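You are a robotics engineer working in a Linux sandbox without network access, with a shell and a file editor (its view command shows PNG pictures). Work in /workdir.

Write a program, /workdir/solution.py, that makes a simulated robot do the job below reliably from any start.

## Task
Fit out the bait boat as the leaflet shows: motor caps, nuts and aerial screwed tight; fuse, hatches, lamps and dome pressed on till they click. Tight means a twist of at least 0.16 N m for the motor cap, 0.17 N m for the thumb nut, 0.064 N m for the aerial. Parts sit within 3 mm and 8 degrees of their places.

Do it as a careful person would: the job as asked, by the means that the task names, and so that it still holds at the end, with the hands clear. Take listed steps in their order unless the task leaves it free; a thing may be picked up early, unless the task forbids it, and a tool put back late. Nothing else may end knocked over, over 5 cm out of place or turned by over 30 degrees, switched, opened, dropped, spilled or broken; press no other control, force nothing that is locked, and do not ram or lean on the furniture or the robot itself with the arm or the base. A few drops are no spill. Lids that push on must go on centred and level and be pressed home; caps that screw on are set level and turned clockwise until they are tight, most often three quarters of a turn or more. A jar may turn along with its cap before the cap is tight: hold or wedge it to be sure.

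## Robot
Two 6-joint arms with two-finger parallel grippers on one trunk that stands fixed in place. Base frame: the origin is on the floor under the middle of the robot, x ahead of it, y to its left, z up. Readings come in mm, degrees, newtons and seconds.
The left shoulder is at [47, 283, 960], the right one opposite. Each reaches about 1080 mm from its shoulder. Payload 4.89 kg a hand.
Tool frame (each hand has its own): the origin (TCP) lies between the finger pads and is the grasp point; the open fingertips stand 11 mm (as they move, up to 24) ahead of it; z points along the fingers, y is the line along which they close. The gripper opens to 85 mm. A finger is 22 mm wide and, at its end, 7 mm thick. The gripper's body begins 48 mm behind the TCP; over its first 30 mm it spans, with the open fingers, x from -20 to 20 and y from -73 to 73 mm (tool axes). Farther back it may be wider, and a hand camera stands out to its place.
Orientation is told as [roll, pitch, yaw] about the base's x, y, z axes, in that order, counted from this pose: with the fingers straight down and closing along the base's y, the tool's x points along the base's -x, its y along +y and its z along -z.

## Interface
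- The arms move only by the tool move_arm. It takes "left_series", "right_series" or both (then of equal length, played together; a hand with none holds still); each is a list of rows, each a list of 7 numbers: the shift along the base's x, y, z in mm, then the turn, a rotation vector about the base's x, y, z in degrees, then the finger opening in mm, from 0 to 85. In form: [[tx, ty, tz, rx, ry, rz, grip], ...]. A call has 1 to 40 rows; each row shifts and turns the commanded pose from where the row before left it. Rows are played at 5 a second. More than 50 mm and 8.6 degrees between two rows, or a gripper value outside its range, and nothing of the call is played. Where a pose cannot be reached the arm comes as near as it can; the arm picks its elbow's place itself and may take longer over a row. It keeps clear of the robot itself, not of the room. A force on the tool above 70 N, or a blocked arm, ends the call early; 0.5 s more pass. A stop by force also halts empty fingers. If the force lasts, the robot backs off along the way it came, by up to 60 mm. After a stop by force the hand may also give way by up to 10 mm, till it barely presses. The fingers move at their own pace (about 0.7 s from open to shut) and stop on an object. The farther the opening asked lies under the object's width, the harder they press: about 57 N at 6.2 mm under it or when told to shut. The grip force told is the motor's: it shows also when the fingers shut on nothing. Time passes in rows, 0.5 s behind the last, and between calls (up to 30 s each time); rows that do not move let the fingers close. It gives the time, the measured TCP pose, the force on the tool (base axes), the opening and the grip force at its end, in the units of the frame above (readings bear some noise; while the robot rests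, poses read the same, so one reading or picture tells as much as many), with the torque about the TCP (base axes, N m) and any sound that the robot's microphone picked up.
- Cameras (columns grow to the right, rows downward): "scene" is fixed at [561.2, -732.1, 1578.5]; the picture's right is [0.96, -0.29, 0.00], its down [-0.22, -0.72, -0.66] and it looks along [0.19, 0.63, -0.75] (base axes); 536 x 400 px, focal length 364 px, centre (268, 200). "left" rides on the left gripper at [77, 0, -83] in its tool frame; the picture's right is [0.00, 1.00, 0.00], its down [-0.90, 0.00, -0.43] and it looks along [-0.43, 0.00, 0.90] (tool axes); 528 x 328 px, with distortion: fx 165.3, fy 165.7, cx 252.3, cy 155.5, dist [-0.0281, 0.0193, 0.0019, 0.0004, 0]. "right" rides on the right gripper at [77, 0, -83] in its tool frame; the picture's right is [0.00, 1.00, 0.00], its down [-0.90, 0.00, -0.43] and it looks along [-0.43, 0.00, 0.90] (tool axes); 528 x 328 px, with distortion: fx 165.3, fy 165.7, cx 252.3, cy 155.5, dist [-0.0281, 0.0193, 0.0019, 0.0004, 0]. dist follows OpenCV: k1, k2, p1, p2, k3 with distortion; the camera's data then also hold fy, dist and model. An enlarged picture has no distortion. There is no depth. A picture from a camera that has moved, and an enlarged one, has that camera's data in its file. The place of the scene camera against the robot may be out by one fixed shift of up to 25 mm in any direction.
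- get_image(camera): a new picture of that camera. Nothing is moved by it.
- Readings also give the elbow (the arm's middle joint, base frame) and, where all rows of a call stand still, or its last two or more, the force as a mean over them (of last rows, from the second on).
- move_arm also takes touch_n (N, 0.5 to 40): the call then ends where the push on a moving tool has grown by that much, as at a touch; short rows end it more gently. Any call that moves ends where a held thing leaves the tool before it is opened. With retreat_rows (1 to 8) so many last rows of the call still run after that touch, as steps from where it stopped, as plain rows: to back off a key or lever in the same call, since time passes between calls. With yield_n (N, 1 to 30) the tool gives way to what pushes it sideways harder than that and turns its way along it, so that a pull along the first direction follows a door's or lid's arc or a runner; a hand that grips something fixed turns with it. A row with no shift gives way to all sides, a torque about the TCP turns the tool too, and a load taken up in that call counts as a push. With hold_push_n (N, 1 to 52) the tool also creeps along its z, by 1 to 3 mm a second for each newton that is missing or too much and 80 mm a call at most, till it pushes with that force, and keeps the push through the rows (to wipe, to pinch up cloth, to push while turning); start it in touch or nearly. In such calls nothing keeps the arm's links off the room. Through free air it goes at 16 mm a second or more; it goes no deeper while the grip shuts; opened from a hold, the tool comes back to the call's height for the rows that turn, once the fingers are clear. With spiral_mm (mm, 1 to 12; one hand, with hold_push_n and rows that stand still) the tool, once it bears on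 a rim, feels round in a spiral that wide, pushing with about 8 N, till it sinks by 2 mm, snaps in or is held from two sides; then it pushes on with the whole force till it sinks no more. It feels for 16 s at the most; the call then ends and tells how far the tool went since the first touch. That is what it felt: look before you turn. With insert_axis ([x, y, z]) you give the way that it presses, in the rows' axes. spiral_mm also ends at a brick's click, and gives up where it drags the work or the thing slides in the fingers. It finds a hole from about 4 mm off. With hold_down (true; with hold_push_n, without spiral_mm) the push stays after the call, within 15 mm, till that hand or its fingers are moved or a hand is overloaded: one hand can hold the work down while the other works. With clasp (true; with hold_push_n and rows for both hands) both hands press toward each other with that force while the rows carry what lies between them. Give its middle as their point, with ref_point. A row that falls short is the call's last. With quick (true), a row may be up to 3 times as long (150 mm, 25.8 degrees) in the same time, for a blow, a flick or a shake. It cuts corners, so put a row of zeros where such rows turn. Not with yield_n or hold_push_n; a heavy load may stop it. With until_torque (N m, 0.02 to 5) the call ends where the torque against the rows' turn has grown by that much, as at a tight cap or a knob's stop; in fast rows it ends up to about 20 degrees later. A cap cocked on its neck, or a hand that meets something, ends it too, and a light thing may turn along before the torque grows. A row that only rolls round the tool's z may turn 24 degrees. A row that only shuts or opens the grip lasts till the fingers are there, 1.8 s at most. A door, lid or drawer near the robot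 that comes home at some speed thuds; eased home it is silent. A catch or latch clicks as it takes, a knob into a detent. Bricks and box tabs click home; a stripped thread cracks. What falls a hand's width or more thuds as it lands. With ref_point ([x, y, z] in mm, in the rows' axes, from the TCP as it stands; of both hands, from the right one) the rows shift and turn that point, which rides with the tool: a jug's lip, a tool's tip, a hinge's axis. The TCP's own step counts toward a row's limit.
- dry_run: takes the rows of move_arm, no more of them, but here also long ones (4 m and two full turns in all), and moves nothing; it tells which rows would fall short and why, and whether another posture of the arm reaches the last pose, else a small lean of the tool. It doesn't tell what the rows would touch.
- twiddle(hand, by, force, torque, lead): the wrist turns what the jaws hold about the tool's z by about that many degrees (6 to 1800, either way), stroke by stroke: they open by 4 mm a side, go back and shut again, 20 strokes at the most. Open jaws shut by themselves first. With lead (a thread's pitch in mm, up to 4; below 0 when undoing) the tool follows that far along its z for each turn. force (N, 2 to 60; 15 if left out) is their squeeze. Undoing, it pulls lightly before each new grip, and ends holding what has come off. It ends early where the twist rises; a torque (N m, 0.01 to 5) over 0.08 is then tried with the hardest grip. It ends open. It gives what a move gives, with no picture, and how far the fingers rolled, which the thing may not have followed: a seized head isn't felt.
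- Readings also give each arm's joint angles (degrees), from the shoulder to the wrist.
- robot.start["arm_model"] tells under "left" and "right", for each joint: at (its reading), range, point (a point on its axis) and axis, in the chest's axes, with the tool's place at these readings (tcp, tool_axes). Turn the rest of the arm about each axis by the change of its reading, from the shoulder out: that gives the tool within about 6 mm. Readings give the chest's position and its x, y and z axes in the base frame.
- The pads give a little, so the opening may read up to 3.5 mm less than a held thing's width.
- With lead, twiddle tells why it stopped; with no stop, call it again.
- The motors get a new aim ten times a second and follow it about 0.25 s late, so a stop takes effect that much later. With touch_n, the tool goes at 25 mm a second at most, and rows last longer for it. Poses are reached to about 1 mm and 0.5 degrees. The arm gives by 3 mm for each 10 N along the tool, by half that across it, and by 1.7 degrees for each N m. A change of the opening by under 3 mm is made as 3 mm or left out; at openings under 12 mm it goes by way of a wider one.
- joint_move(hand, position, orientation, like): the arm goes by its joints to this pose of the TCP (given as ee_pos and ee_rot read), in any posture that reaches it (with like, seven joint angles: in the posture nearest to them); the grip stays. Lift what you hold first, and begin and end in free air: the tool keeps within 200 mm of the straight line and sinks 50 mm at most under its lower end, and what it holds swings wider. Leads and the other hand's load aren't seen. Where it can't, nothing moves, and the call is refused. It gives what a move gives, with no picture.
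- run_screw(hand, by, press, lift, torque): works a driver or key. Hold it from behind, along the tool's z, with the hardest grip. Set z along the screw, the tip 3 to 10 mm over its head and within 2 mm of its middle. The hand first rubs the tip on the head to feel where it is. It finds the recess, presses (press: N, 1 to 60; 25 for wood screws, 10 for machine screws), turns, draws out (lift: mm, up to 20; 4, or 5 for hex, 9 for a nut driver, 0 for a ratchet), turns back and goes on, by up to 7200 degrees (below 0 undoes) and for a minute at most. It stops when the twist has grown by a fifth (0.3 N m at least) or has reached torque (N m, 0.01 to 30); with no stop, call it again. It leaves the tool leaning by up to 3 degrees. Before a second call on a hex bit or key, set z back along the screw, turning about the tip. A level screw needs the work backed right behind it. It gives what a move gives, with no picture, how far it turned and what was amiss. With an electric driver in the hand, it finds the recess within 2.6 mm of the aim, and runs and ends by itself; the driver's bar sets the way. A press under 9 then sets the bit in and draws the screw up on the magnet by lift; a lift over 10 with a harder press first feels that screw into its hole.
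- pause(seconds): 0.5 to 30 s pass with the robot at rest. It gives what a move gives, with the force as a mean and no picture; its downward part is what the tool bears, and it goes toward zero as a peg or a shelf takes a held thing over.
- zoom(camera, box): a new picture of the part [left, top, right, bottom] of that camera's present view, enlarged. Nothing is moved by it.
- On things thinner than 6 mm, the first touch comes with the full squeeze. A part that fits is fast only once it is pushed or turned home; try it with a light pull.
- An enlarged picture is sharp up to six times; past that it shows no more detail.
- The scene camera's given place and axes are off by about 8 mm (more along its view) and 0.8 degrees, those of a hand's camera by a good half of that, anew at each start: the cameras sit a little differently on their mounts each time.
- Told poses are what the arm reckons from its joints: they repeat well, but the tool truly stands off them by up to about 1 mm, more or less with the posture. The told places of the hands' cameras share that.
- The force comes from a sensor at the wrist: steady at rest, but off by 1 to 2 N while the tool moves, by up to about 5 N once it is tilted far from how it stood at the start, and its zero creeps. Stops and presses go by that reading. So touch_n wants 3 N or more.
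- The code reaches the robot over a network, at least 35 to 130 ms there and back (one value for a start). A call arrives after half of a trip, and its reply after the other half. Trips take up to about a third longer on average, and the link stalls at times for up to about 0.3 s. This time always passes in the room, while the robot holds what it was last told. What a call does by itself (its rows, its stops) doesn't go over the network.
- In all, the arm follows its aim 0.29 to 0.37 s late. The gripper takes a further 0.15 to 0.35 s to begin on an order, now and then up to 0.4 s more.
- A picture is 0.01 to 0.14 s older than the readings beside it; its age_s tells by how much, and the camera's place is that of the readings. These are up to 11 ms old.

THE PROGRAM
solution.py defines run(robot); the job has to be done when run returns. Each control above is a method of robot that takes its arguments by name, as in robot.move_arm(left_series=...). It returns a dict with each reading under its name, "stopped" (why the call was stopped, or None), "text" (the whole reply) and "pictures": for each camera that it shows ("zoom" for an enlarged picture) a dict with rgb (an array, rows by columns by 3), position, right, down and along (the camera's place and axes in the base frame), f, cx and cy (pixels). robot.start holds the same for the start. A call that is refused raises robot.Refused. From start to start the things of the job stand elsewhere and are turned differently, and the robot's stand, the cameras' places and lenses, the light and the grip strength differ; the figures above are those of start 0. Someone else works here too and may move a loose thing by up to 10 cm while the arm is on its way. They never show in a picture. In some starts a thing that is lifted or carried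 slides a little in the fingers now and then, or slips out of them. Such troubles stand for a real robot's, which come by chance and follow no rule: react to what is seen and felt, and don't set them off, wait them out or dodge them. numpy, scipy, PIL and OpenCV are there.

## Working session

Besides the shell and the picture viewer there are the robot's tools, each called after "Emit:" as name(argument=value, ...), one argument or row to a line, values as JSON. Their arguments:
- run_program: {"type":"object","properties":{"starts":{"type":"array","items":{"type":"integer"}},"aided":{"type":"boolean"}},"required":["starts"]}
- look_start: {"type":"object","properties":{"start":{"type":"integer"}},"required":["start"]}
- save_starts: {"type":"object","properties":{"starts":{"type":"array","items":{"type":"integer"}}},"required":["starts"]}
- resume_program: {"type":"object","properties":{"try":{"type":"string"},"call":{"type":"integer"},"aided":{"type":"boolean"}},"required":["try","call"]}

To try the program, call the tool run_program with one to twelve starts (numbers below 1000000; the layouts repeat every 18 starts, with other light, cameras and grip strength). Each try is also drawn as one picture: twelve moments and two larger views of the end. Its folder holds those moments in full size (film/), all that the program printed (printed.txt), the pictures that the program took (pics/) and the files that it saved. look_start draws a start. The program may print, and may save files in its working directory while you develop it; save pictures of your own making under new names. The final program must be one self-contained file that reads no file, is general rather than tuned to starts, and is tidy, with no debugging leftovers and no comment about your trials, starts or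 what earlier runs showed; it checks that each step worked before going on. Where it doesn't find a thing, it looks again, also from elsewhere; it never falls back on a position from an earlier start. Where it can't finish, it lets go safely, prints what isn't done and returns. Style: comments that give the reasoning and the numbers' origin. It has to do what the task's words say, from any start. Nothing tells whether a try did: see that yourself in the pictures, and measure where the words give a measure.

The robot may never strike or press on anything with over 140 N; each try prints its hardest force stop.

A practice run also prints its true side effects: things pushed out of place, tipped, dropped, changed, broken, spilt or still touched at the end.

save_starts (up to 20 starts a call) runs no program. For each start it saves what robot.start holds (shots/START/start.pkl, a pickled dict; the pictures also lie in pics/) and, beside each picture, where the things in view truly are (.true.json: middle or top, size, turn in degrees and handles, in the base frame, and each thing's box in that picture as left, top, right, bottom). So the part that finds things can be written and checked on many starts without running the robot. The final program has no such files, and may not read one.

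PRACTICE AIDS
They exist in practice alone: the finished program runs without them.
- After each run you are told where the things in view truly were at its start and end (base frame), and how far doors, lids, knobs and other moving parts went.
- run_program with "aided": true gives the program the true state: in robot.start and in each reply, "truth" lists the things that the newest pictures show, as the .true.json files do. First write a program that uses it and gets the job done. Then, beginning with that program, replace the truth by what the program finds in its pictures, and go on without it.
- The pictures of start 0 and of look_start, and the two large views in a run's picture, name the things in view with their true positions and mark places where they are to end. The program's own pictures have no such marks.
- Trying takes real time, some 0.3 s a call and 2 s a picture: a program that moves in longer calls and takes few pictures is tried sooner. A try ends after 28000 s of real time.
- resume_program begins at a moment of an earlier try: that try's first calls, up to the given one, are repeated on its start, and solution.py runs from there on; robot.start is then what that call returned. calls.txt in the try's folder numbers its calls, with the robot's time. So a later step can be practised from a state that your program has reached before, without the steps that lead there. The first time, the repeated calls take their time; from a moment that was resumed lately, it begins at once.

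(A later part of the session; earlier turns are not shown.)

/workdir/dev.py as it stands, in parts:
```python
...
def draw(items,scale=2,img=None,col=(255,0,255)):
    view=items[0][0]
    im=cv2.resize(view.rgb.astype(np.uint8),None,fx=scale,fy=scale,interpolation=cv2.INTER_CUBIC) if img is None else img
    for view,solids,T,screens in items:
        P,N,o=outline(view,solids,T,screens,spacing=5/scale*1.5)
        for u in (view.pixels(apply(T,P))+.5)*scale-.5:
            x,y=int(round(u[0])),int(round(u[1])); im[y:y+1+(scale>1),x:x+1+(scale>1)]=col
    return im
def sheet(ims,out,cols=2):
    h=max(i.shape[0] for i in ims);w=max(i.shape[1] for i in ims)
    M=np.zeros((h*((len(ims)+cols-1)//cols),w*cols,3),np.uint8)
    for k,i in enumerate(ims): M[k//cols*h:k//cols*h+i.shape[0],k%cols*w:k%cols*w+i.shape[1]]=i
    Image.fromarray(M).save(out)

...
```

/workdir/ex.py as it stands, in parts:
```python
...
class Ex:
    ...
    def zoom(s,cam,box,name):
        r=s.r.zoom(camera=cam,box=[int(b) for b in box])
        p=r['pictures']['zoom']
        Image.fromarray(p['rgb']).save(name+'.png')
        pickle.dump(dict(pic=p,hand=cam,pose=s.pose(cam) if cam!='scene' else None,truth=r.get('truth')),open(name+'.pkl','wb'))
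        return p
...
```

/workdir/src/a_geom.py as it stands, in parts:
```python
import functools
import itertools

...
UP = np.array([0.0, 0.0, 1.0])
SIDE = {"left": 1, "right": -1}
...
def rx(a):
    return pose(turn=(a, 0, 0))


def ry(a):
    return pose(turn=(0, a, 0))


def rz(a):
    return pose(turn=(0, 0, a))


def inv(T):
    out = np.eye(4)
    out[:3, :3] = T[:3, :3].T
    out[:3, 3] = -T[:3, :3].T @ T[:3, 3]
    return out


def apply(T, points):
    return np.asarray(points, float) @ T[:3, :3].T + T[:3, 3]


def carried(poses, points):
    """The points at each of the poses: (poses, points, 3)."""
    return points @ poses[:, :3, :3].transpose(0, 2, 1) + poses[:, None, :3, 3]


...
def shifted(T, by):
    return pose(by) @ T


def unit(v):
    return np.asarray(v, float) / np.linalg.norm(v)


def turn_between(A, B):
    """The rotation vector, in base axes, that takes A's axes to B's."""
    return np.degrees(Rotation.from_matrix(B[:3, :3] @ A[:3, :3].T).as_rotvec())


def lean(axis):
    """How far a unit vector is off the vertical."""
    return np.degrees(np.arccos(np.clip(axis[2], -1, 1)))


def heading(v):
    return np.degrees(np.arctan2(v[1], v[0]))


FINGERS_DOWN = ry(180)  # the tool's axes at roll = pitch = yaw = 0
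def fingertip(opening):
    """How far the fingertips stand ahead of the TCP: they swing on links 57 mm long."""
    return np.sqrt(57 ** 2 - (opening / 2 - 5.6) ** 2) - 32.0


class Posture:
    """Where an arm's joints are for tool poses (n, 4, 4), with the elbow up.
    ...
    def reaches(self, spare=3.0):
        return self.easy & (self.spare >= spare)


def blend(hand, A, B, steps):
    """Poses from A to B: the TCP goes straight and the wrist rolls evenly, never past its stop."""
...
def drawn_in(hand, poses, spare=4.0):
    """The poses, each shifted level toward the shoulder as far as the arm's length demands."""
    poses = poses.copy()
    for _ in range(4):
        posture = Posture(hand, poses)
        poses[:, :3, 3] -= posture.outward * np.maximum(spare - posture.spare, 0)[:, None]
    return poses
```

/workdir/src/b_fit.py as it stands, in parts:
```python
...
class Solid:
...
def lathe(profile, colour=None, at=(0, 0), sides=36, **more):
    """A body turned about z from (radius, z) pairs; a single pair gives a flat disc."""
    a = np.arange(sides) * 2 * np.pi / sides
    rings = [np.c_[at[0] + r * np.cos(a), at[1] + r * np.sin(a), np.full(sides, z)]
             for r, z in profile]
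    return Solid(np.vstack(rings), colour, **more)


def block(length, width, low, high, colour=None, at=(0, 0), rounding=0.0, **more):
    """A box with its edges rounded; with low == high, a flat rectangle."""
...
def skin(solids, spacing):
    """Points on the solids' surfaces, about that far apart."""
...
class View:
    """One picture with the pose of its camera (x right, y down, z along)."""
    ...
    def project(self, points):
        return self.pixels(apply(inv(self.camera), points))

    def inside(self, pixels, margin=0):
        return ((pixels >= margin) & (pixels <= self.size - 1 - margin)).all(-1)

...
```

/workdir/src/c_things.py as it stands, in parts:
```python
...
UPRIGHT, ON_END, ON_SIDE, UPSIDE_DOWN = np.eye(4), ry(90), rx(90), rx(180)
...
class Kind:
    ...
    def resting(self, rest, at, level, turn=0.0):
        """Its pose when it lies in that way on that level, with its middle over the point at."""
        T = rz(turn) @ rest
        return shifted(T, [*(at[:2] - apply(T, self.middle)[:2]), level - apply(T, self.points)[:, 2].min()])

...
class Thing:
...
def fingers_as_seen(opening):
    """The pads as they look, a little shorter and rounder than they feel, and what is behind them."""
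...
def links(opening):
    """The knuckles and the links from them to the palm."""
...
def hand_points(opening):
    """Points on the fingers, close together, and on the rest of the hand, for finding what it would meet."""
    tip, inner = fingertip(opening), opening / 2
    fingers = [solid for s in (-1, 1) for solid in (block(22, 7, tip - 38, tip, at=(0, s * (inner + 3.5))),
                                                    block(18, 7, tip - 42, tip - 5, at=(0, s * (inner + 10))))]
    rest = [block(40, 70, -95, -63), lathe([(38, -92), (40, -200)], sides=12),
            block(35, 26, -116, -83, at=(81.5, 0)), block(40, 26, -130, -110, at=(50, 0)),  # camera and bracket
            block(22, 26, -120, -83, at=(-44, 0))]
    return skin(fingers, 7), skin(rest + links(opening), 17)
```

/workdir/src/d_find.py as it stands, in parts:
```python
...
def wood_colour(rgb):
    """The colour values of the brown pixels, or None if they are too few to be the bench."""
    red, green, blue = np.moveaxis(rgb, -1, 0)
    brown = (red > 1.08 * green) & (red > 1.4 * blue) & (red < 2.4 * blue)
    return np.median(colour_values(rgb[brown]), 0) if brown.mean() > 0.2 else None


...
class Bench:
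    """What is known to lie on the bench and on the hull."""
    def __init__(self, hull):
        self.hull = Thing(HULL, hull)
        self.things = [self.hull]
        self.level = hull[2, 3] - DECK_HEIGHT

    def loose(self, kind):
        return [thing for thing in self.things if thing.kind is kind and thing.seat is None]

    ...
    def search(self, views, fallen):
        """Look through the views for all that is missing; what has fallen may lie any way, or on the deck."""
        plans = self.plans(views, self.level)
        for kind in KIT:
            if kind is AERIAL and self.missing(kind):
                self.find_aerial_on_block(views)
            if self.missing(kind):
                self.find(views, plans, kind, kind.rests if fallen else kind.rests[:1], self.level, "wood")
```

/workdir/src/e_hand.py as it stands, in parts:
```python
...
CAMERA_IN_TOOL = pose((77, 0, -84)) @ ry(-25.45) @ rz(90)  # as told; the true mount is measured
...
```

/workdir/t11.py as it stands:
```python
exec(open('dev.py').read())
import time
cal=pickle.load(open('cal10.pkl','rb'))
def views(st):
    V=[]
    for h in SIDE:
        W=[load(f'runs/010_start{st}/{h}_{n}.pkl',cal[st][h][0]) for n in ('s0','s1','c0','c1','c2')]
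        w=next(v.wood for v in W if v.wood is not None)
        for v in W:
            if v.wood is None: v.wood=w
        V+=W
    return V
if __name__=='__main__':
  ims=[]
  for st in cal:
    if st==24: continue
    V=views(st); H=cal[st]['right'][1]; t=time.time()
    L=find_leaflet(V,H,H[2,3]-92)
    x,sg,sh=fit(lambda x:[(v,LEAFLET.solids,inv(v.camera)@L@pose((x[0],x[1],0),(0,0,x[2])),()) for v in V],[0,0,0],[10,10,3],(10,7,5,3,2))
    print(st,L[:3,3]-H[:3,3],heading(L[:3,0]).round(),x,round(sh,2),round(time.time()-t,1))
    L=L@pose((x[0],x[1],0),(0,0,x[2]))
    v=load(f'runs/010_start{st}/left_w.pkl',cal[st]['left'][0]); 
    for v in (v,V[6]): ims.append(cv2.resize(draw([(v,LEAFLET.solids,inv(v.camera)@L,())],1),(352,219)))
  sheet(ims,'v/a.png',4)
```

```bash
cd /workdir && cat > src/e_plan.py <<'E'


# ----------------------------------------------------------------------------------------------
# Planning: where the hand has room, how to take a part, and by which way it gets to its seat.
# ----------------------------------------------------------------------------------------------
class Relief:
    """The height of whatever stands on the bench, on a 2 mm grid."""

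    CELL = 2.0

    def __init__(self, bench, but=None):
        self.level = bench.level
        self.corner = bench.hull.pose[:2, 3] - [600, 900]
        self.height = np.full((600, 900), bench.level, np.float32)
        for thing in bench.things:
            for solid in thing.kind.solids:
                if thing is not but and not solid.flat:
                    self.add(solid, thing.pose)
        self.near = cv2.dilate(self.height, np.ones((3, 3)))
        self.wide = cv2.dilate(self.height, cv2.getStructuringElement(cv2.MORPH_ELLIPSE, (9, 9)))

    def cells(self, points):
        cells = np.round((points[..., :2] - self.corner) / self.CELL).astype(int)
        return np.moveaxis(np.clip(cells, 0, np.array(self.height.shape) - 1), -1, 0)

    def add(self, solid, T):
        i, j = self.cells(apply(T, solid.points))
        window = np.s_[i.min():i.max() + 1, j.min():j.max() + 1]
        spots = np.moveaxis(np.mgrid[window], 0, -1) * self.CELL + self.corner
        planes = solid.planes @ inv(T)
        rise = np.where(np.abs(planes[:, 2]) < 1e-3, 1e-3, planes[:, 2])
        z = -(spots @ planes[:, :2].T + planes[:, 3]) / rise
        top, bottom = z[..., rise > 0].min(-1), z[..., rise < 0].max(-1)
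        self.height[window] = np.maximum(self.height[window], np.where(top >= bottom, top, 0))

    def gap(self, points, heights):
        """The least height of the points over the relief, for each set of points."""
        i, j = self.cells(points)
        return (points[..., 2] - heights[i, j]).min(-1)

    def arm_gap(self, hand, tools):
        """The same for the wrist's and forearm's joints, as balls of 58 mm."""
        ball = 58 * np.array([unit(d) for d in itertools.product((-1, 0, 1), (-1, 0, 1), (-1, 0)) if any(d)])
        return self.gap((Posture(hand, tools).joints[:, :, None] + ball).reshape(len(tools), -1, 3), self.wide)

    def room(self, hand, tools, opening):
        """By how much the hand could sink from these poses; fingers may come nearer to things than the rest."""
        fingers, rest = hand_points(round(min(opening, 85)))
        return np.minimum.reduce([self.gap(carried(tools, fingers), self.near) - 0.4,
                                  self.gap(carried(tools, rest), self.wide) - 4,
                                  self.arm_gap(hand, tools) - 15])

    def headroom(self, hand, tools, points):
        """The room for travel, which stays 60 mm over the bench in case something was moved there unseen."""
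        spots = carried(tools, points)
        return min(self.gap(spots, self.wide).min(), spots[..., 2].min() - self.level - 60,
                   self.arm_gap(hand, tools).min() - 10)

    def ease(self, hand, tools, width, stroke=0):
        """What it costs to hold that width at each tool pose and turn it by a stroke; infinite if it can't be."""
        cost = np.full(len(tools), np.inf)
        posture = Posture(hand, tools)
        can = posture.reaches(6)
        for turn, opening in [(0, width + 9), (0, width), *((a, width + 9) for a in range(15, stroke + 1, 15))]:
            if can.any():
                turned = tools[can] @ rz(turn)
                can[can] = Posture(hand, turned).easy & (self.room(hand, turned, opening) >= 0)
        if can.any():
            leaning = np.degrees(np.arccos(np.clip(-tools[can, 2, 2], -1, 1)))
            cost[can] = ((leaning / 25) ** 2 + leaning / 30 + np.maximum(30 - posture.spare[can], 0) / 20
                         + np.maximum(np.abs(posture.roll[can]) - 120, 0) / 100
                         + 0.7 * (self.room(hand, tools[can], width + 16) < 0)
                         + 0.3 * (self.room(hand, tools[can], width + 26) < 0))
        return cost


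Bite = collections.namedtuple("Bite", "tool width cost")  # the tool's pose in the part's frame
Move = collections.namedtuple("Move", "cost hand bite pick target to_seat")  # pick: the tool's pose; target: the part's


def footing(kind, T):
    """For a part that rests at T: its upward direction, and the lowest level that the pads may reach along it."""
    up = T[2, :3].round(3)
    return tuple(up), round((kind.points @ up).min() + 1.5, 1)


def seat_footing(kind):
    return (0, 0, 1), kind.floor


@functools.lru_cache(None)
def bites(kind, *footings):
    """The ways to take the part that suit all these footings: within 60 degrees of straight down, and as
    deep as they allow."""
    found = []
    ups = np.array([up for up, _ in footings], float)
    for (axis, middle, size), angle in itertools.product(kind.pinches, range(0, 360, 15)):
        closing, width = np.eye(3)[axis], size[axis]
        along = pose(turn=angle * closing)[:3, :3] @ np.eye(3)[axis - 1]
        across = np.cross(closing, along)
        if np.abs(ups @ closing).max() > 0.15 or (ups @ along).max() > -0.45:
            continue
        offsets = np.arange(-40, 40.1, 0.5) + across @ middle
        tips = offsets[:, None] * across + (closing @ middle) * closing
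        # The part may enter 34 mm between the pads; a thin rod goes on between the links.
        within = np.abs(kind.skin @ across - offsets[:, None]) < 21
        depths = np.where(within, kind.skin @ along, np.inf).min(1) + (34 if width > 12 else 74)
        for up, (_, floor) in zip(ups, footings):
            corner = 11 * abs(across @ up) + (width / 2 + 7) * abs(closing @ up)
            depths = np.minimum(depths, (tips @ up - corner - floor) / -(along @ up))
        steps = [[0] if k == axis else (np.arange(round(size[k])) + 0.5) - round(size[k]) / 2 for k in range(3)]
        face = np.array(list(itertools.product(*steps))) + middle  # one point to the square millimetre
        behind = depths[:, None] - face @ along
        under = (np.abs(face @ across - offsets[:, None]) < 11) & (behind > 0) & (behind < 36)
        area = under.sum(1)
        centres = under @ face / np.maximum(area, 1)[:, None]
        lever = np.linalg.norm(np.cross(centres - middle, ups[-1]), axis=1)
        hold = np.minimum(np.sqrt(area), 16) - 0.3 * lever - 0.05 * np.abs(centres @ across - offsets)
        k = hold.argmax()
        if np.sqrt(area[k]) > 4.5:
            tool = pose(tips[k] + (depths[k] - fingertip(width)) * along)
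            tool[:3, :3] = np.c_[across, closing, along]
            found += [Bite(tool @ rz(turn), width, 0.4 * max(11 - hold[k], 0)) for turn in (0, 180)]
    return found


class Planner:
    """Chooses the hand and the grip that take one thing to its seat."""

    def __init__(self, bench, thing, seat):
        self.bench, self.thing, self.kind = bench, thing, thing.kind
        self.relief = Relief(bench, but=thing)
        self.seats = bench.hull.pose @ seat @ self.kind.spins

    def alike(self, T):
        """A round part that stands on an end can be taken from any side."""
        return T @ self.kind.spins if self.kind.is_round and abs(T[2, 2]) > 0.9 else T[None]

    def at_seat(self, hand, bite):
        """The cost of each turn of the seat.  The camera should be inboard, where it sees much of the hull."""
        tools = self.seats @ bite.tool
        upright = bite.tool[2, 2] < -0.99
        cost = self.relief.ease(hand, tools, bite.width, 90 if self.kind.tight and upright else 0)
        eyes = (tools @ CAMERA_IN_TOOL)[:, :2, 3]
        return (cost + np.linalg.norm(eyes - self.bench.hull.pose[:2, 3], axis=1) / 300
                + (2 if self.kind.tight and not upright else 0))

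    def pickings(self, hand, target_footing):
        """Each bite with which the hand can take the thing, with its cost and the tool's pose."""
        for bite in bites(self.kind, footing(self.kind, self.thing.pose), target_footing):
            tools = self.alike(self.thing.pose) @ bite.tool
            cost = self.relief.ease(hand, tools, bite.width) + bite.cost
            if np.isfinite(cost.min()):
                yield bite, cost.min(), tools[cost.argmin()]

    def direct(self, hand):
        for bite, cost, pick in self.pickings(hand, seat_footing(self.kind)):
            seat_cost = self.at_seat(hand, bite)
            if np.isfinite(seat_cost.min()):
                yield Move(cost + seat_cost.min(), hand, bite, pick, self.seats[seat_cost.argmin()], True)

    def free_poses(self, rest):
        """Poses (spots, turns) on the bench and which are free.  All that lies between things is bench."""
        hull = self.bench.hull.pose[:2, 3]
        feet = np.vstack([apply(thing.pose, thing.kind.points) for thing in self.bench.things])
        self.bench.extent = np.vstack([self.bench.extent, feet[feet[:, 2] < self.bench.level + 3, :2]])
        edges = ConvexHull(self.bench.extent).equations
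        spots = [hull + (x, y) for x in (-190, -165, -140, -90, -30, 30, 90, 150) for y in range(-420, 421, 35)]
        poses = np.array([[self.kind.resting(rest, spot, self.bench.level, turn) for turn in range(0, 360, 30)]
                          for spot in spots])
        lying = apply(poses[0, 0], self.kind.skin)
        margin = np.vstack([lying * (1, 1, 0) + (dx, dy, self.bench.level) for dx, dy in
                            ((10, 0), (-10, 0), (0, 10), (0, -10))])[::3]
        points = carried(poses.reshape(-1, 4, 4), apply(inv(poses[0, 0]), margin))
        free = ((self.relief.gap(points, self.relief.wide) > -1)
                & ((points[..., :2] @ edges[:, :2].T + edges[:, 2]).max((1, 2)) < 8)).reshape(poses.shape[:2])
        return poses[free.any(1)], free[free.any(1)]

    def by_bench(self, rest):
        """The best move to a spot on the bench from which either hand can take the part on to its seat."""
        poses, free = self.free_poses(rest)
        if not free.any():
            return
        lying, rest_footing = poses[free], footing(self.kind, rest)
        onward = np.full(len(lying), np.inf)
        for hand, bite in itertools.product(SIDE, bites(self.kind, rest_footing, seat_footing(self.kind))):
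            seat_cost = self.at_seat(hand, bite).min() + bite.cost
            if seat_cost < onward.max():
                onward = np.minimum(onward, self.relief.ease(hand, lying @ bite.tool, bite.width) + seat_cost)
        cost = np.full(free.shape, np.inf)
        cost[free] = onward
        if len(self.alike(rest)) > 1:
            cost[:] = cost.min(1, keepdims=True)
        # With no way on from anywhere, a spot near the seat is at least a step toward it.
        onward = np.minimum(cost[free], 30) + np.linalg.norm(lying[:, :3, 3] - self.seats[0, :3, 3], axis=1) / 500
        for hand in SIDE:
            for bite, pick_cost, pick in self.pickings(hand, rest_footing):
                cost = pick_cost + self.relief.ease(hand, lying @ bite.tool, bite.width) + onward + 3
                if np.isfinite(cost.min()):
                    yield Move(cost.min(), hand, bite, pick, lying[cost.argmin()], False)

    def best(self, at_work):
        """The easiest move, or None.  It is a little easier to go on with the hand that is at work."""
        def rating(move):
            return move.cost + (move.hand != at_work)

        moves = [move for hand in SIDE for move in self.direct(hand)]
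        for rest in self.kind.rests:
            if abs(rest[2, 2] + 1) > 0.1 and min(map(rating, moves), default=np.inf) > 17:
                moves += self.by_bench(rest)
        return min(moves, key=rating, default=None)


def viewpoint(hand, target, distance, yaw, slant=5, lowest=0):
    """A tool pose in reach, no lower than that, from which the camera has the target ahead of the fingers."""
    wishes = list(itertools.product(range(-180, 180, 15), range(-30, 36, 5)))
    tools = []
    for turn, tilt in wishes:
        axes = rz(yaw + turn) @ ry(9.5 - tilt) @ FINGERS_DOWN
        sight = (axes @ ry(-9.5))[:3, 2]  # through the middle of the picture's part above the fingers
        tools.append(shifted(axes, target - distance * sight - (axes @ CAMERA_IN_TOOL)[:3, 3]))
    tools = np.array(tools)
    cost = np.array([abs(turn) / 40 + ((tilt - slant) / 12) ** 2 for turn, tilt in wishes])
    cost[~Posture(hand, tools).reaches(8) | (tools[:, 2, 3] < lowest)] = np.inf
    return tools[cost.argmin()] if np.isfinite(cost.min()) else None
E
git -C /workdir status >/dev/null 2>&1; rm src/e_hand.py; cat > src/f_hand.py <<'E'


# ----------------------------------------------------------------------------------------------
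# One arm with its gripper and camera.
# ----------------------------------------------------------------------------------------------
FOCAL, CENTRE, FRAME = 165.0, np.array([252.0, 155.0]), np.array([528, 328])  # of the hand cameras
AHEAD = (102, 0, 402, 186)  # the part of their view that the fingers leave free
AT_PADS = (150, 140, 370, 277)


class Trouble(Exception):
    """A step went wrong; it is begun again from a new look."""


class Hand:
    def __init__(self, robot, name):
        self.robot, self.name = robot, name
        self.reply = robot.start
        self.aim = self.pose  # the commanded pose, which rows count from
        self.asked = min(self.opening, 85.0)
        self.mount = np.eye(4)  # from the told pose of the camera to its true one
        self.wood = None
        self.load, self.held, self.width = None, None, None  # the kind in the fingers, its pose in the tool's frame
        self.heard = ""
        self.park = pose((420, 480 * SIDE[name], 1120)) @ FINGERS_DOWN

    def reading(self, name):
        return np.array(self.reply[f"{self.name}_{name}"], float)

    @property
    def pose(self):
        roll, pitch, yaw = self.reading("ee_rot")
        return pose(self.reading("ee_pos")) @ rz(yaw) @ ry(pitch) @ rx(roll) @ FINGERS_DOWN

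    @property
    def opening(self):
        return float(self.reading("grip_width"))

    @property
    def points(self):
        load = [apply(self.held, self.load.skin)] if self.load else []
        return np.vstack([*hand_points(round(self.opening)), *load])

    def take_in(self, reply):
        self.reply = reply
        self.heard += " ".join(line for line in reply["text"].splitlines() if line.startswith("heard"))

    def check_load(self):
        if self.load and ("left the tool" in (self.reply["stopped"] or "") or self.opening < self.width - 4.5):
            name, self.load = self.load.name, None
            raise Trouble(f"the {name} slipped out of the fingers")

    def play(self, poses, **options):
        """Go through these poses.  Returns whether the last one was reached."""
        for k in range(0, len(poses), 40):
            part = list(poses[k:k + 40])
            rows = [[*map(float, B[:3, 3] - A[:3, 3]), *map(float, turn_between(A, B)), float(self.asked)]
                    for A, B in zip([self.aim] + part, part)]
            self.take_in(self.robot.move_arm(**{self.name + "_series": rows}, **options))
            cut_short = bool(self.reply["stopped"]) or "out of reach" in self.reply["text"]
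            # A stop or a push leaves the commanded pose elsewhere; count from where the tool is.
            astray = np.linalg.norm((self.pose - part[-1])[:3, 3]) > 2
            self.aim = self.pose if cut_short or astray or "hold_push_n" in options else part[-1]
            self.check_load()
            if cut_short:
                return False
        return True

    def line(self, A, B, stride=45.0, swing=8.0):
        """Poses from A to B, at most stride mm and swing degrees apart."""
        rolls = Posture(self.name, np.array([A, B])).roll
        turn = abs(rolls[1] - rolls[0]) + np.degrees(np.arccos(min(A[:3, 2] @ B[:3, 2], 1)))
        steps = int(max(np.linalg.norm(B[:3, 3] - A[:3, 3]) / stride, turn / swing)) + 1
        while True:
            poses = drawn_in(self.name, blend(self.name, A, B, steps))
            if all(np.linalg.norm(turn_between(P, Q)) < 1.05 * swing and np.linalg.norm((Q - P)[:3, 3]) < stride + 4
                   for P, Q in zip(poses, poses[1:])) and np.linalg.norm(turn_between(A, poses[0])) < 1.05 * swing:
                return list(poses)
            steps += 1

    def go(self, goal, stride=42.0, **options):
        return self.play(self.line(self.aim, goal, stride), **options)

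    def rise(self, by):
        return self.go(shifted(self.aim, by * UP))

    def feel_down(self, goal, start, end, touch):
        """Come down the vertical through the goal, from start to end mm over it, till a touch.

        The arm keeps its small offset from the commanded pose on such a way, so counting from
        the measured pose takes that offset out.  Returns whether it touched.
        """
        self.aim = self.pose
        heights = np.linspace(start, end, int((start - end) / 3.5) + 2)
        way = self.line(self.aim, shifted(goal, start * UP), 5) + [shifted(goal, z * UP) for z in heights[1:]]
        return not self.play(way, touch_n=touch)

    def push(self, force, **options):
        """Press straight down with that force.  The arm gives twice as much along the tool as across it,
        so a leaning tool is driven partly along itself."""
        along = self.pose[:3, 2]
        axis = unit(along * -along[2] - UP)
        self.play([self.aim] * 6, hold_push_n=force, insert_axis=list(map(float, axis)), **options)

    def grip(self, opening):
        self.asked = float(np.clip(opening, 0, 85))
        self.play([self.aim])

    def let_go(self):
        self.load = None
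        self.grip(self.width + 9)

    def box_round(self, points, margin=14):
        """The part of the camera's view that holds these points."""
        seen = apply(inv(self.pose @ CAMERA_IN_TOOL @ self.mount), points)
        pixels = CENTRE + FOCAL * seen[:, :2] / np.maximum(seen[:, 2:], 20)
        size = FRAME * np.clip(((np.ptp(pixels, axis=0) + 2 * margin) / FRAME).max(), 1 / 6, 0.8)
        corner = np.clip((pixels.min(0) + pixels.max(0) - size) / 2, 0, FRAME - size)
        return (*corner, *(corner + size))

    def picture(self, box):
        self.take_in(self.robot.zoom(camera=self.name, box=[int(round(b)) for b in box]))
        data = self.reply["pictures"]["zoom"]
        view = View(data["rgb"].astype(np.float32), None, data["f"], np.array([data["cx"], data["cy"]]) - 0.5)
        view.told = pose(data["position"])
        view.told[:3, :3] = Rotation.from_matrix(np.c_[data["right"], data["down"], data["along"]]).as_matrix()
        view.tool, view.opening = self.pose, round(self.opening, 1)
        wood = wood_colour(view.rgb)
        view.wood = self.wood = self.wood if wood is None else wood
        self.place_camera(view)
        keep(self, view)  #D
        return view

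    def place_camera(self, view):
        view.camera = view.told @ self.mount
        tool = inv(view.camera) @ view.tool
        view.in_the_way = [(fingers_as_seen(view.opening), tool)]
        if self.load:
            view.in_the_way.append((self.load.solids, tool @ self.held))
E
python - <<'E'
s=open('/workdir/src/a_geom.py').read()
s=s.replace('import functools\n','import collections\nimport functools\n')
open('/workdir/src/a_geom.py','w').write(s)
s=open('/workdir/src/d_find.py').read()
s=s.replace('''        self.level = hull[2, 3] - DECK_HEIGHT
''','''        self.level = hull[2, 3] - DECK_HEIGHT
        self.extent = np.zeros((0, 2))  # points on which things have stood
''')
s=s.replace('''kind.rests[:1], self.level, "wood")
''','''kind.rests[:1], self.level, "wood")
        points = np.vstack([apply(thing.pose, thing.kind.points) for thing in self.things])
        self.extent = np.vstack([self.extent, points[points[:, 2] < self.level + 10, :2]])
''')
open('/workdir/src/d_find.py','w').write(s)
s=open('/workdir/src/e_plan.py').read()
s=s.replace('''        feet = np.vstack([apply(thing.pose, thing.kind.points) for thing in self.bench.things])
        self.bench.extent = np.vstack([self.bench.extent, feet[feet[:, 2] < self.bench.level + 3, :2]])
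''','')
open('/workdir/src/e_plan.py','w').write(s)
E
cat > t15.py <<'E'
exec(open('dev.py').read())
import time
found=pickle.load(open(sys.argv[1],'rb'))
K={k.name:k for k in KIT+[HULL,LEAFLET]}
tl=lambda T:int(round(lean(-T[:3,2])))
for st in ([int(a) for a in sys.argv[2:]] or found):
    t0=time.time(); B=Bench(found[st][0][1]); B.things+=[Thing(K[n],T) for n,T in found[st][1:]]
    B.search([],False); out=[]; work='left'
    for kind,at in STEPS:
        if not B.loose(kind): continue
        txt=kind.name+':'
        for k in range(3):
            ms=[(Planner(B,t,pose(at)).best(work),t) for t in B.loose(kind)]; ms=[m for m in ms if m[0]]
            if not ms: txt+='NONE'; t=B.loose(kind)[0]; break
            m,t=min(ms,key=lambda m:m[0].cost); work=m.hand
            txt+=f'{m.hand[0]}{tl(m.pick)}/{tl(m.target@m.bite.tool)}({m.cost:.0f})'; t.pose=m.target
            if m.to_seat: break
            txt+='>'
        t.seat=pose(at); t.pose=B.hull.pose@t.seat
        if '>' in txt or 'NONE' in txt or m.cost>(13 if 'lamp' in txt or 'fuse' in txt else 4): out.append(txt)
    print(st,B.hull.pose[:2,3].round(),round(time.time()-t0),' '.join(out),flush=True)
E
timeout 560 python t15.py found10.pkl 2>&1 | tail -30
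```

```text
20 [716. -25.] 4 thumb nut:r15/15(6) thumb nut:r45/45(14) white lamp:r15/15(16)>l45/45(11) aerial:r15/15(4)
21 [764.  25.] 6 fuse:r0/0(16)>r45/45(13) thumb nut:r15/15(6) thumb nut:r15/15(6) white lamp:r0/0(14)>r45/45(11) green lamp:NONE aerial:l15/15(4) dome:l30/30(7)
22 [764. 125.] 4 fuse:r0/0(16)>r60/30(13) handle:NONE thumb nut:l15/15(6) thumb nut:r15/15(6) aerial:l15/15(5)
23 [715. -24.] 5 fuse:r0/0(16)>r45/45(13) handle:NONE thumb nut:r15/15(6) thumb nut:r15/15(6) aerial:r15/15(4) dome:NONE
25 [716. -24.] 3 fuse:r0/0(16)>r45/45(13) thumb nut:r15/15(6) thumb nut:r15/15(6) red lamp:r0/0(14)>r45/45(11) aerial:r15/15(4)
26 [765. -26.] 9 fuse:l0/0(16)>l45/45(13) receiver:NONE thumb nut:r15/15(6) thumb nut:NONE white lamp:r15/15(16)>l45/45(11) green lamp:r0/0(14)>r45/45(11) red lamp:r0/0(14)>r45/45(11) aerial:r15/15(5)
27 [715.  76.] 3 fuse:r0/0(16)>r60/30(13) thumb nut:r15/15(6) thumb nut:r15/15(6) red lamp:r15/15(16)>r45/45(11) aerial:l15/15(4)
28 [815.  76.] 5 fuse:r45/45(13) receiver:NONE thumb nut:l15/15(6) thumb nut:r15/15(6) white lamp:r0/0(14)>r45/45(11) green lamp:NONE red lamp:r0/0(15)>r60/30(11) aerial:l15/15(4)
29 [666. -74.] 8 battery hatch:NONE hopper:r45/45(23)>r45/45(10) thumb nut:r15/15(6) thumb nut:r45/45(14) green lamp:r0/0(14)>r45/45(11) red lamp:r0/0(14)>r45/45(11)
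30 [715.  26.] 3 thumb nut:r15/15(6) thumb nut:r15/15(6) red lamp:r15/15(16)>r45/45(11)
31 [666.  24.] 3 fuse:r0/0(16)>r45/45(13) thumb nut:r15/15(6) thumb nut:r15/15(6) aerial:r15/15(4)
```

```bash
cd /workdir && python - <<'E'
s=open('src/c_things.py').read()
a=s.index('    rest = [block(40, 70')
s=s[:a]+'''    rest = [block(40, 70, -95, -63), lathe([(38, -92), (40, -200)], sides=12),
            block(35, 26, -116, -83, at=(81.5, 0)), block(40, 26, -130, -110, at=(50, 0)),  # camera and bracket
            block(22, 26, -120, -83, at=(-44, 0))]
    close, coarse = skin(fingers + links(opening), 7), skin(rest + links(opening), 17)
    return close[close[:, 2] > tip - 52], coarse[coarse[:, 2] < tip - 62]
'''
open('src/c_things.py','w').write(s)
s=open('src/e_plan.py').read()
s=s.replace('90 if self.kind.tight and upright','60 if self.kind.tight and upright')
open('src/e_plan.py','w').write(s)
s=open('t15.py').read()
s=s.replace("if not ms: txt+='NONE'; t=B.loose(kind)[0]; break","""if not ms:
                txt+='NONE'; t=B.loose(kind)[0]; R=Relief(B,t); print('  ',kind.name,t.middle,(t.middle-B.hull.pose[:3,3])[:2],round(heading(t.pose[:3,1])))
                for h in SIDE:
                  L=[]
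                  for b in bites(kind,footing(kind,t.pose),footing(kind,kind.rests[0])):
                    T=Planner(B,t,pose(at)).alike(t.pose)@b.tool; P=Posture(h,T); f,r=hand_points(round(b.width+9))
                    for i in np.where(P.reaches(0))[0]: L.append((round(float(R.room(h,T[i:i+1],b.width+9)[0])),tl(T[i]),int(P.spare[i]),int(R.gap(carried(T[i:i+1],f),R.near)[0]),int(R.gap(carried(T[i:i+1],r),R.wide)[0]),int(R.arm_gap(h,T[i:i+1])[0])))
                  print('     ',h,sorted(L)[::-1][:5])
                break""")
open('t15.py','w').write(s)
E
timeout 560 python t15.py found10.pkl 2>&1 | tail -50
```

```text
20 [716. -25.] 5 thumb nut:r45/45(14) white lamp:r15/15(16)>l45/45(11) aerial:r15/15(4)
   green lamp [ 773.65 -254.7   751.46] [   9.85 -279.24] -75
      left [(-47, 45, 10, -46, -31, 20), (-48, 60, 4, -47, -23, 23), (-48, 60, 4, -47, -36, 23), (-50, 45, 10, -49, -24, 20)]
      right [(-47, 45, 341, -46, -31, 71), (-48, 60, 342, -47, -36, 1), (-49, 15, 258, -48, -25, 58), (-49, 0, 191, -48, -26, 97), (-49, 0, 191, -48, -26, 97)]
21 [764.  25.] 7 fuse:r0/0(16)>r45/45(13) white lamp:r0/0(14)>r45/45(11) green lamp:NONE aerial:l15/15(4) dome:l30/30(7)
22 [764. 125.] 3 fuse:r0/0(16)>r60/30(13) aerial:l15/15(5)
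   handle [569.65  57.14 778.58] [-145.65   80.72] -177
      left [(-12, 15, 253, -9, -8, 146), (-13, 15, 253, -9, -8, 146), (-14, 45, 399, -13, -9, 176), (-15, 60, 413, -14, -4, 134), (-16, 60, 413, -14, -12, 134)]
      right [(-12, 15, 266, -9, -8, 146), (-13, 15, 266, -9, -8, 146), (-14, 45, 78, -13, -9, 141), (-15, 60, 31, -14, -4, 125), (-16, 60, 31, -14, -12, 125)]
   dome [870.57 -56.51 751.33] [155.27 -32.93] 91
      left [(-28, 15, 35, 2, -24, 0), (-28, 15, 35, 2, -24, 0), (-28, 15, 25, 2, -24, 3), (-28, 15, 25, 2, -24, 3), (-38, 15, 25, 2, -33, 3)]
      right [(-13, 0, 37, 2, -9, 93), (-13, 0, 37, 2, -9, 93), (-13, 0, 37, 2, -9, 93), (-13, 0, 37, 2, -9, 93), (-13, 0, 37, 2, -9, 93)]
23 [715. -24.] 6 fuse:r0/0(16)>r45/45(13) handle:NONE aerial:r15/15(4) dome:NONE
25 [716. -24.] 4 fuse:r0/0(16)>r45/45(13) red lamp:r0/0(14)>r45/45(11) aerial:r15/15(4)
   receiver [ 913.15 -123.78  757.  ] [148.43 -98.09] -126
      left [(-58, 30, 26, -57, -44, 26), (-71, 30, 26, -57, -66, 26), (-106, 45, 58, -65, -102, -47), (-142, 60, 67, -76, -138, -120)]
      right [(-43, 0, 22, -42, -17, 117), (-43, 0, 22, -42, -19, 117), (-49, 0, 22, -48, -33, 118), (-49, 0, 22, -48, -40, 118), (-51, 15, 57, -50, -26, 87)]
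   thumb nut [646.92 -43.05 746.5 ] [-117.8   -17.37] 90
      left [(-71, 60, 281, -71, 17, 6), (-71, 60, 281, -71, 17, 6), (-71, 60, 281, -71, -20, 6), (-71, 60, 281, -71, -20, 6), (-75, 45, 287, -74, 15, 77)]
      right [(-71, 60, 340, -71, 17, 3), (-71, 60, 340, -71, 17, 3), (-71, 60, 340, -71, -20, 3), (-71, 60, 340, -71, -20, 3), (-75, 45, 346, -74, 15, 74)]
26 [765. -26.] 13 fuse:l0/0(16)>l45/45(13) receiver:NONE thumb nut:NONE white lamp:r15/15(16)>l45/45(11) green lamp:r0/0(14)>r45/45(11) red lamp:r0/0(14)>r45/45(11) aerial:r15/15(5)
27 [715.  76.] 3 fuse:r0/0(16)>r60/30(13) red lamp:r15/15(16)>r45/45(11) aerial:l15/15(4)
   receiver [995.06 -55.91 755.85] [ 180.13 -131.67] 146
      left [(-54, 45, 21, 3, -49, -31), (-104, 45, 21, 3, -100, -31), (-138, 60, 30, 5, -134, -112)]
      right [(-29, 30, 16, 2, -24, 68), (-35, 30, 16, 2, -30, 68), (-42, 45, 44, 2, -37, 10), (-47, 45, 44, 2, -42, 10), (-59, 60, 48, 2, -54, 10)]
   green lamp [ 985.27 -151.22  750.6 ] [ 170.34 -226.99] -136
      left []
      right [(-23, 30, 11, 2, -19, 34), (-45, 30, 11, 2, -41, 34), (-49, 45, 21, 1, -45, -18), (-80, 45, 21, 1, -76, -18), (-104, 60, 15, 1, -74, -88)]
28 [815.  76.] 7 fuse:r45/45(13) receiver:NONE green lamp:NONE red lamp:r0/0(14)>r45/45(11) aerial:l15/15(4)
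   battery hatch [836.45  63.76 755.12] [170.79 137.85] -176
      left [(-39, 30, 2, -38, -35, 84), (-40, 30, 2, -39, -22, 84), (-42, 15, 38, -41, -22, 90), (-42, 15, 38, -41, -27, 90), (-48, 0, 71, -47, -24, 102)]
      right [(-39, 45, 80, -38, -32, 12), (-39, 30, 64, -38, -35, 47), (-40, 45, 80, -39, -28, 12), (-40, 30, 64, -39, -22, 47), (-42, 15, 40, -41, -22, 75)]
29 [666. -74.] 10 battery hatch:NONE hopper:r45/45(23)>r45/45(10) thumb nut:r45/45(14) green lamp:r0/0(14)>r45/45(11) red lamp:r0/0(14)>r45/45(11)
30 [715.  26.] 3 red lamp:r15/15(16)>r45/45(11)
31 [666.  24.] 3 fuse:r0/0(16)>r45/45(13) aerial:r15/15(4)
```

```bash
cd /workdir && python - <<'E'
s=open('src/c_things.py').read()
s=s.replace('skin(rest + links(opening), 17)','skin(rest + links(opening), 11)').replace('coarse[coarse[:, 2] < tip - 62]','coarse[coarse[:, 2] < tip - 56]')
s=s.replace('lathe([(38, -92), (40, -200)], sides=12)','lathe([(38, -92), (40, -170)], sides=16)')
open('src/c_things.py','w').write(s)
s=open('src/e_plan.py').read()
s=s.replace('''        self.near = cv2.dilate(self.height, np.ones((3, 3)))
        self.wide = cv2.dilate(self.height, cv2.getStructuringElement(cv2.MORPH_ELLIPSE, (9, 9)))
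''','''        # The same with everything 2, 4 and 10 mm wider: for the fingers, the rest of the hand, and travel.
        self.near, self.mid, self.wide = (cv2.dilate(self.height, cv2.getStructuringElement(cv2.MORPH_ELLIPSE, (n, n)))
                                          for n in (3, 5, 11))
''')
s=s.replace("self.gap(carried(tools, rest), self.wide) - 4,","self.gap(carried(tools, rest), self.mid) - 2,")
s=s.replace("self.arm_gap(hand, tools) - 15])","self.arm_gap(hand, tools) - 10])")
s=s.replace('''                         + 0.3 * (self.room(hand, tools[can], width + 26) < 0))''','''                         + 0.3 * (self.room(hand, tools[can], width + 26) < 0)
                         + 0.7 * (self.gap(carried(tools[can], hand_points(round(width))[1]), self.wide) < 8))''')
s=s.replace('''class Planner:''','''@functools.lru_cache(None)
def rough_bites(kind, rest_footing):
    """Grips from all sides, leaning any way and off the middle, for a part that lies too close to something
    or too far off.  The pads aren't square to it, so they only serve to move it to a better spot."""
    up, floor = np.array(rest_footing[0]), rest_footing[1]
    flat = np.linalg.svd([up])[2]
    level = pose()
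    level[:3, :3] = np.c_[flat[1], np.cross(unit(up), flat[1]), unit(up)]
    middle = np.array(kind.pinches[0][1])
    leans = [UPRIGHT] + [rz(a) @ ry(by) @ rz(-a) for by in (10, 20, 28, 36) for a in range(0, 360, 30)]
    found = []
    for leaning, turn, offset in itertools.product(leans, range(0, 360, 15), (0, -7, 7)):
        tool = shifted(level @ leaning @ rz(turn) @ FINGERS_DOWN, middle)
        x, y, z = apply(inv(tool), kind.skin).T
        between = y[(np.abs(x - offset) < 21) & (z < 8)]
        width = np.ceil(np.ptp(between) / 3) * 3
        # The tips go 4 mm past the middle.
        tool = tool @ pose((offset, (between.min() + between.max()) / 2, 4 - fingertip(min(width, 85))))
        tips = apply(tool, [(x, y, fingertip(min(width, 85))) for x in (-11, 11) for y in (-width / 2 - 7, width / 2 + 7)])
        if width < 72 and (tips @ up).min() > floor - 0.5:
            askew = min(abs(width - size[axis]) for axis, _, size in kind.pinches)
            found.append(Bite(tool, width, 5 + askew / 3 + abs(offset) / 7 + 8 * abs(tool[:3, 1] @ up)))
    return found


class Planner:''')
s=s.replace('''    def direct(self, hand):''','''    def rough_pickings(self, hand):
        """The same for the few easiest of the rough bites."""
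        found = []
        choice = sorted(rough_bites(self.kind, footing(self.kind, self.thing.pose)), key=lambda bite: bite.width)
        for width, group in itertools.groupby(choice, lambda bite: bite.width):
            group = list(group)
            tools = self.thing.pose @ np.array([bite.tool for bite in group])
            cost = self.relief.ease(hand, tools, width) + [bite.cost for bite in group]
            found += [(group[k], cost[k], tools[k]) for k in np.argsort(cost)[:3] if np.isfinite(cost[k])]
        return sorted(found, key=lambda picking: picking[1])[:5]

    def direct(self, hand):''')
s=s.replace('''    def by_bench(self, rest):''','''    def by_bench(self, rest, rough=False):''')
s=s.replace("in self.pickings(hand, rest_footing):","in self.rough_pickings(hand) if rough else self.pickings(hand, rest_footing):")
s=s.replace('''        return min(moves, key=rating, default=None)''','''        if min(map(rating, moves), default=np.inf) > 22:
            as_it_lies = self.thing.pose.copy()
            as_it_lies[:3, 3] = 0
            moves += self.by_bench(as_it_lies, rough=True)
        return min(moves, key=rating, default=None)''')
s=s.replace("self.relief.gap(points, self.relief.wide) > -1","self.relief.gap(points, self.relief.mid) > -1")
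open('src/e_plan.py','w').write(s)
s=open('t15.py').read()
s=s.replace("txt+=f'{m.hand[0]}","txt+='~'*(m.bite.cost>=5)+f'{m.hand[0]}")
open('t15.py','w').write(s)
E
grep -h -o '"name": "thumb nut", "centre": [^]]*' shots/8/pics/*.true.json | sort -u; timeout 560 python t15.py found10.pkl 2>&1 | tail -50
```

```text
"name": "thumb nut", "centre": [647.0, -43.0, 745.0
"name": "thumb nut", "centre": [706.0, -509.0, 745.0
Traceback (most recent call last):
  File "/workdir/t15.py", line 24, in <module>
    txt+='~'*(m.bite.cost>=5)+f'{m.hand[0]}{tl(m.pick)}/{tl(m.target@m.bite.tool)}({m.cost:.0f})'; t.pose=m.target
         ~~~^^~~~~~~~~~~~~~~~
TypeError: can't multiply sequence by non-int of type 'numpy.bool'
```

```bash
cd /workdir && sed -i "s/'~'\*(m.bite.cost>=5)/'~'*int(m.bite.cost>=5)/" t15.py && cat > t14.py <<'E'
__name__='x'
exec(open('t11.py').read())
ims=[]
def crop(v,items,p,r=45):
    im=draw(items,4); u=(v.project(p)*4).astype(int); im=np.pad(im,((800,800),(800,800),(0,0))); return im[u[1]+800-4*r:u[1]+800+4*r,u[0]+800-4*r:u[0]+800+4*r]
S=[Solid([(x,y,z) for x,y in DECK_EDGE]) for z in (0,-40,-92)]
for st in (26,20):
    V=views(st); H=cal[st]['left'][1]
    p=np.array([647,-43,770]) if st==26 else dict(pickle.load(open('found10.pkl','rb'))[20])['white lamp'][:3,3]
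    print(p-H[:3,3])
    for v in V:
        if v.inside(v.project(p),5):
            print(st,v.name,apply(inv(H),v.eye)); v.rgb=np.clip(v.rgb*1.5,0,255); ims.append(crop(v,[(v,S,inv(v.camera)@H,())],p))
sheet(ims[:12],'v/a.png',4)
E
python t14.py; timeout 500 python t15.py found10.pkl 2>&1 | tail -50
```

```text
[-117.7   -18.6   -63.56]
26 runs/010_start26/left_c0.pkl [-145.86  -15.64  334.88]
26 runs/010_start26/left_c1.pkl [ -9.29 -54.04 350.78]
26 runs/010_start26/left_c2.pkl [ 59.66 -30.86 344.61]
26 runs/010_start26/right_s0.pkl [ 311.65 -166.4   316.43]
26 runs/010_start26/right_c0.pkl [102.72 -12.19 337.83]
26 runs/010_start26/right_c1.pkl [-42.9  -48.66 356.33]
26 runs/010_start26/right_c2.pkl [-113.02  -37.35  347.48]
[-156.62   22.22  -81.22]
20 runs/010_start20/left_c0.pkl [-150.63   30.13  342.51]
20 runs/010_start20/left_c2.pkl [ 66.51  19.29 352.5 ]
20 runs/010_start20/right_c0.pkl [ 91.36  32.53 338.2 ]
20 runs/010_start20/right_c2.pkl [-108.73   22.03  347.76]
20 [716. -25.] 6 thumb nut:r45/45(14) white lamp:r15/15(16)>l45/45(11) aerial:r15/15(4)
21 [764.  25.] 12 fuse:r0/0(16)>r45/45(13) white lamp:r0/0(14)>r45/45(11) green lamp:~r0/0(22)>r45/45(11) aerial:l15/15(4) dome:r30/30(8)
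22 [764. 125.] 4 fuse:r0/0(16)>r60/30(13) aerial:l15/15(5)
23 [715. -24.] 9 fuse:r0/0(16)>r45/45(13) aerial:r15/15(4) dome:~r0/0(12)>r0/0(2)
25 [716. -24.] 5 fuse:r0/0(16)>r45/45(13) red lamp:r0/0(15)>r45/45(11) aerial:r15/15(4)
   thumb nut [646.92 -43.05 746.5 ] [-117.8   -17.37] 90
      left [(-71, 60, 281, -71, 17, 6), (-71, 60, 281, -71, 17, 6), (-71, 60, 281, -71, -20, 6), (-71, 60, 281, -71, -20, 6), (-75, 45, 287, -74, 15, 77)]
      right [(-71, 60, 340, -71, 17, 3), (-71, 60, 340, -71, 17, 3), (-71, 60, 340, -71, -20, 3), (-71, 60, 340, -71, -20, 3), (-75, 45, 346, -74, 15, 74)]
26 [765. -26.] 26 fuse:l0/0(16)>l45/45(13) receiver:~r0/0(11)>r0/0(0) thumb nut:NONE white lamp:r15/15(16)>l45/45(11) green lamp:r0/0(14)>r45/45(11) red lamp:r0/0(14)>r45/45(11) aerial:r15/15(5)
27 [715.  76.] 5 fuse:r0/0(16)>r60/30(13) red lamp:r0/0(15)>r45/45(11) aerial:l15/15(4)
28 [815.  76.] 10 receiver:~r20/20(16)>r0/0(0) white lamp:r30/60(13) green lamp:~r20/20(24)>r45/45(11) aerial:l15/15(4)
29 [666. -74.] 18 battery hatch:~l10/10(13)>l0/0(0) hopper:r45/45(23)>r60/30(11) thumb nut:r30/30(9) green lamp:r0/0(14)>r45/45(11) red lamp:r0/0(14)>r45/45(11)
30 [715.  26.] 5 red lamp:r0/0(15)>r45/45(11)
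31 [666.  24.] 4 fuse:r0/0(16)>r45/45(13) aerial:r15/15(4)
```

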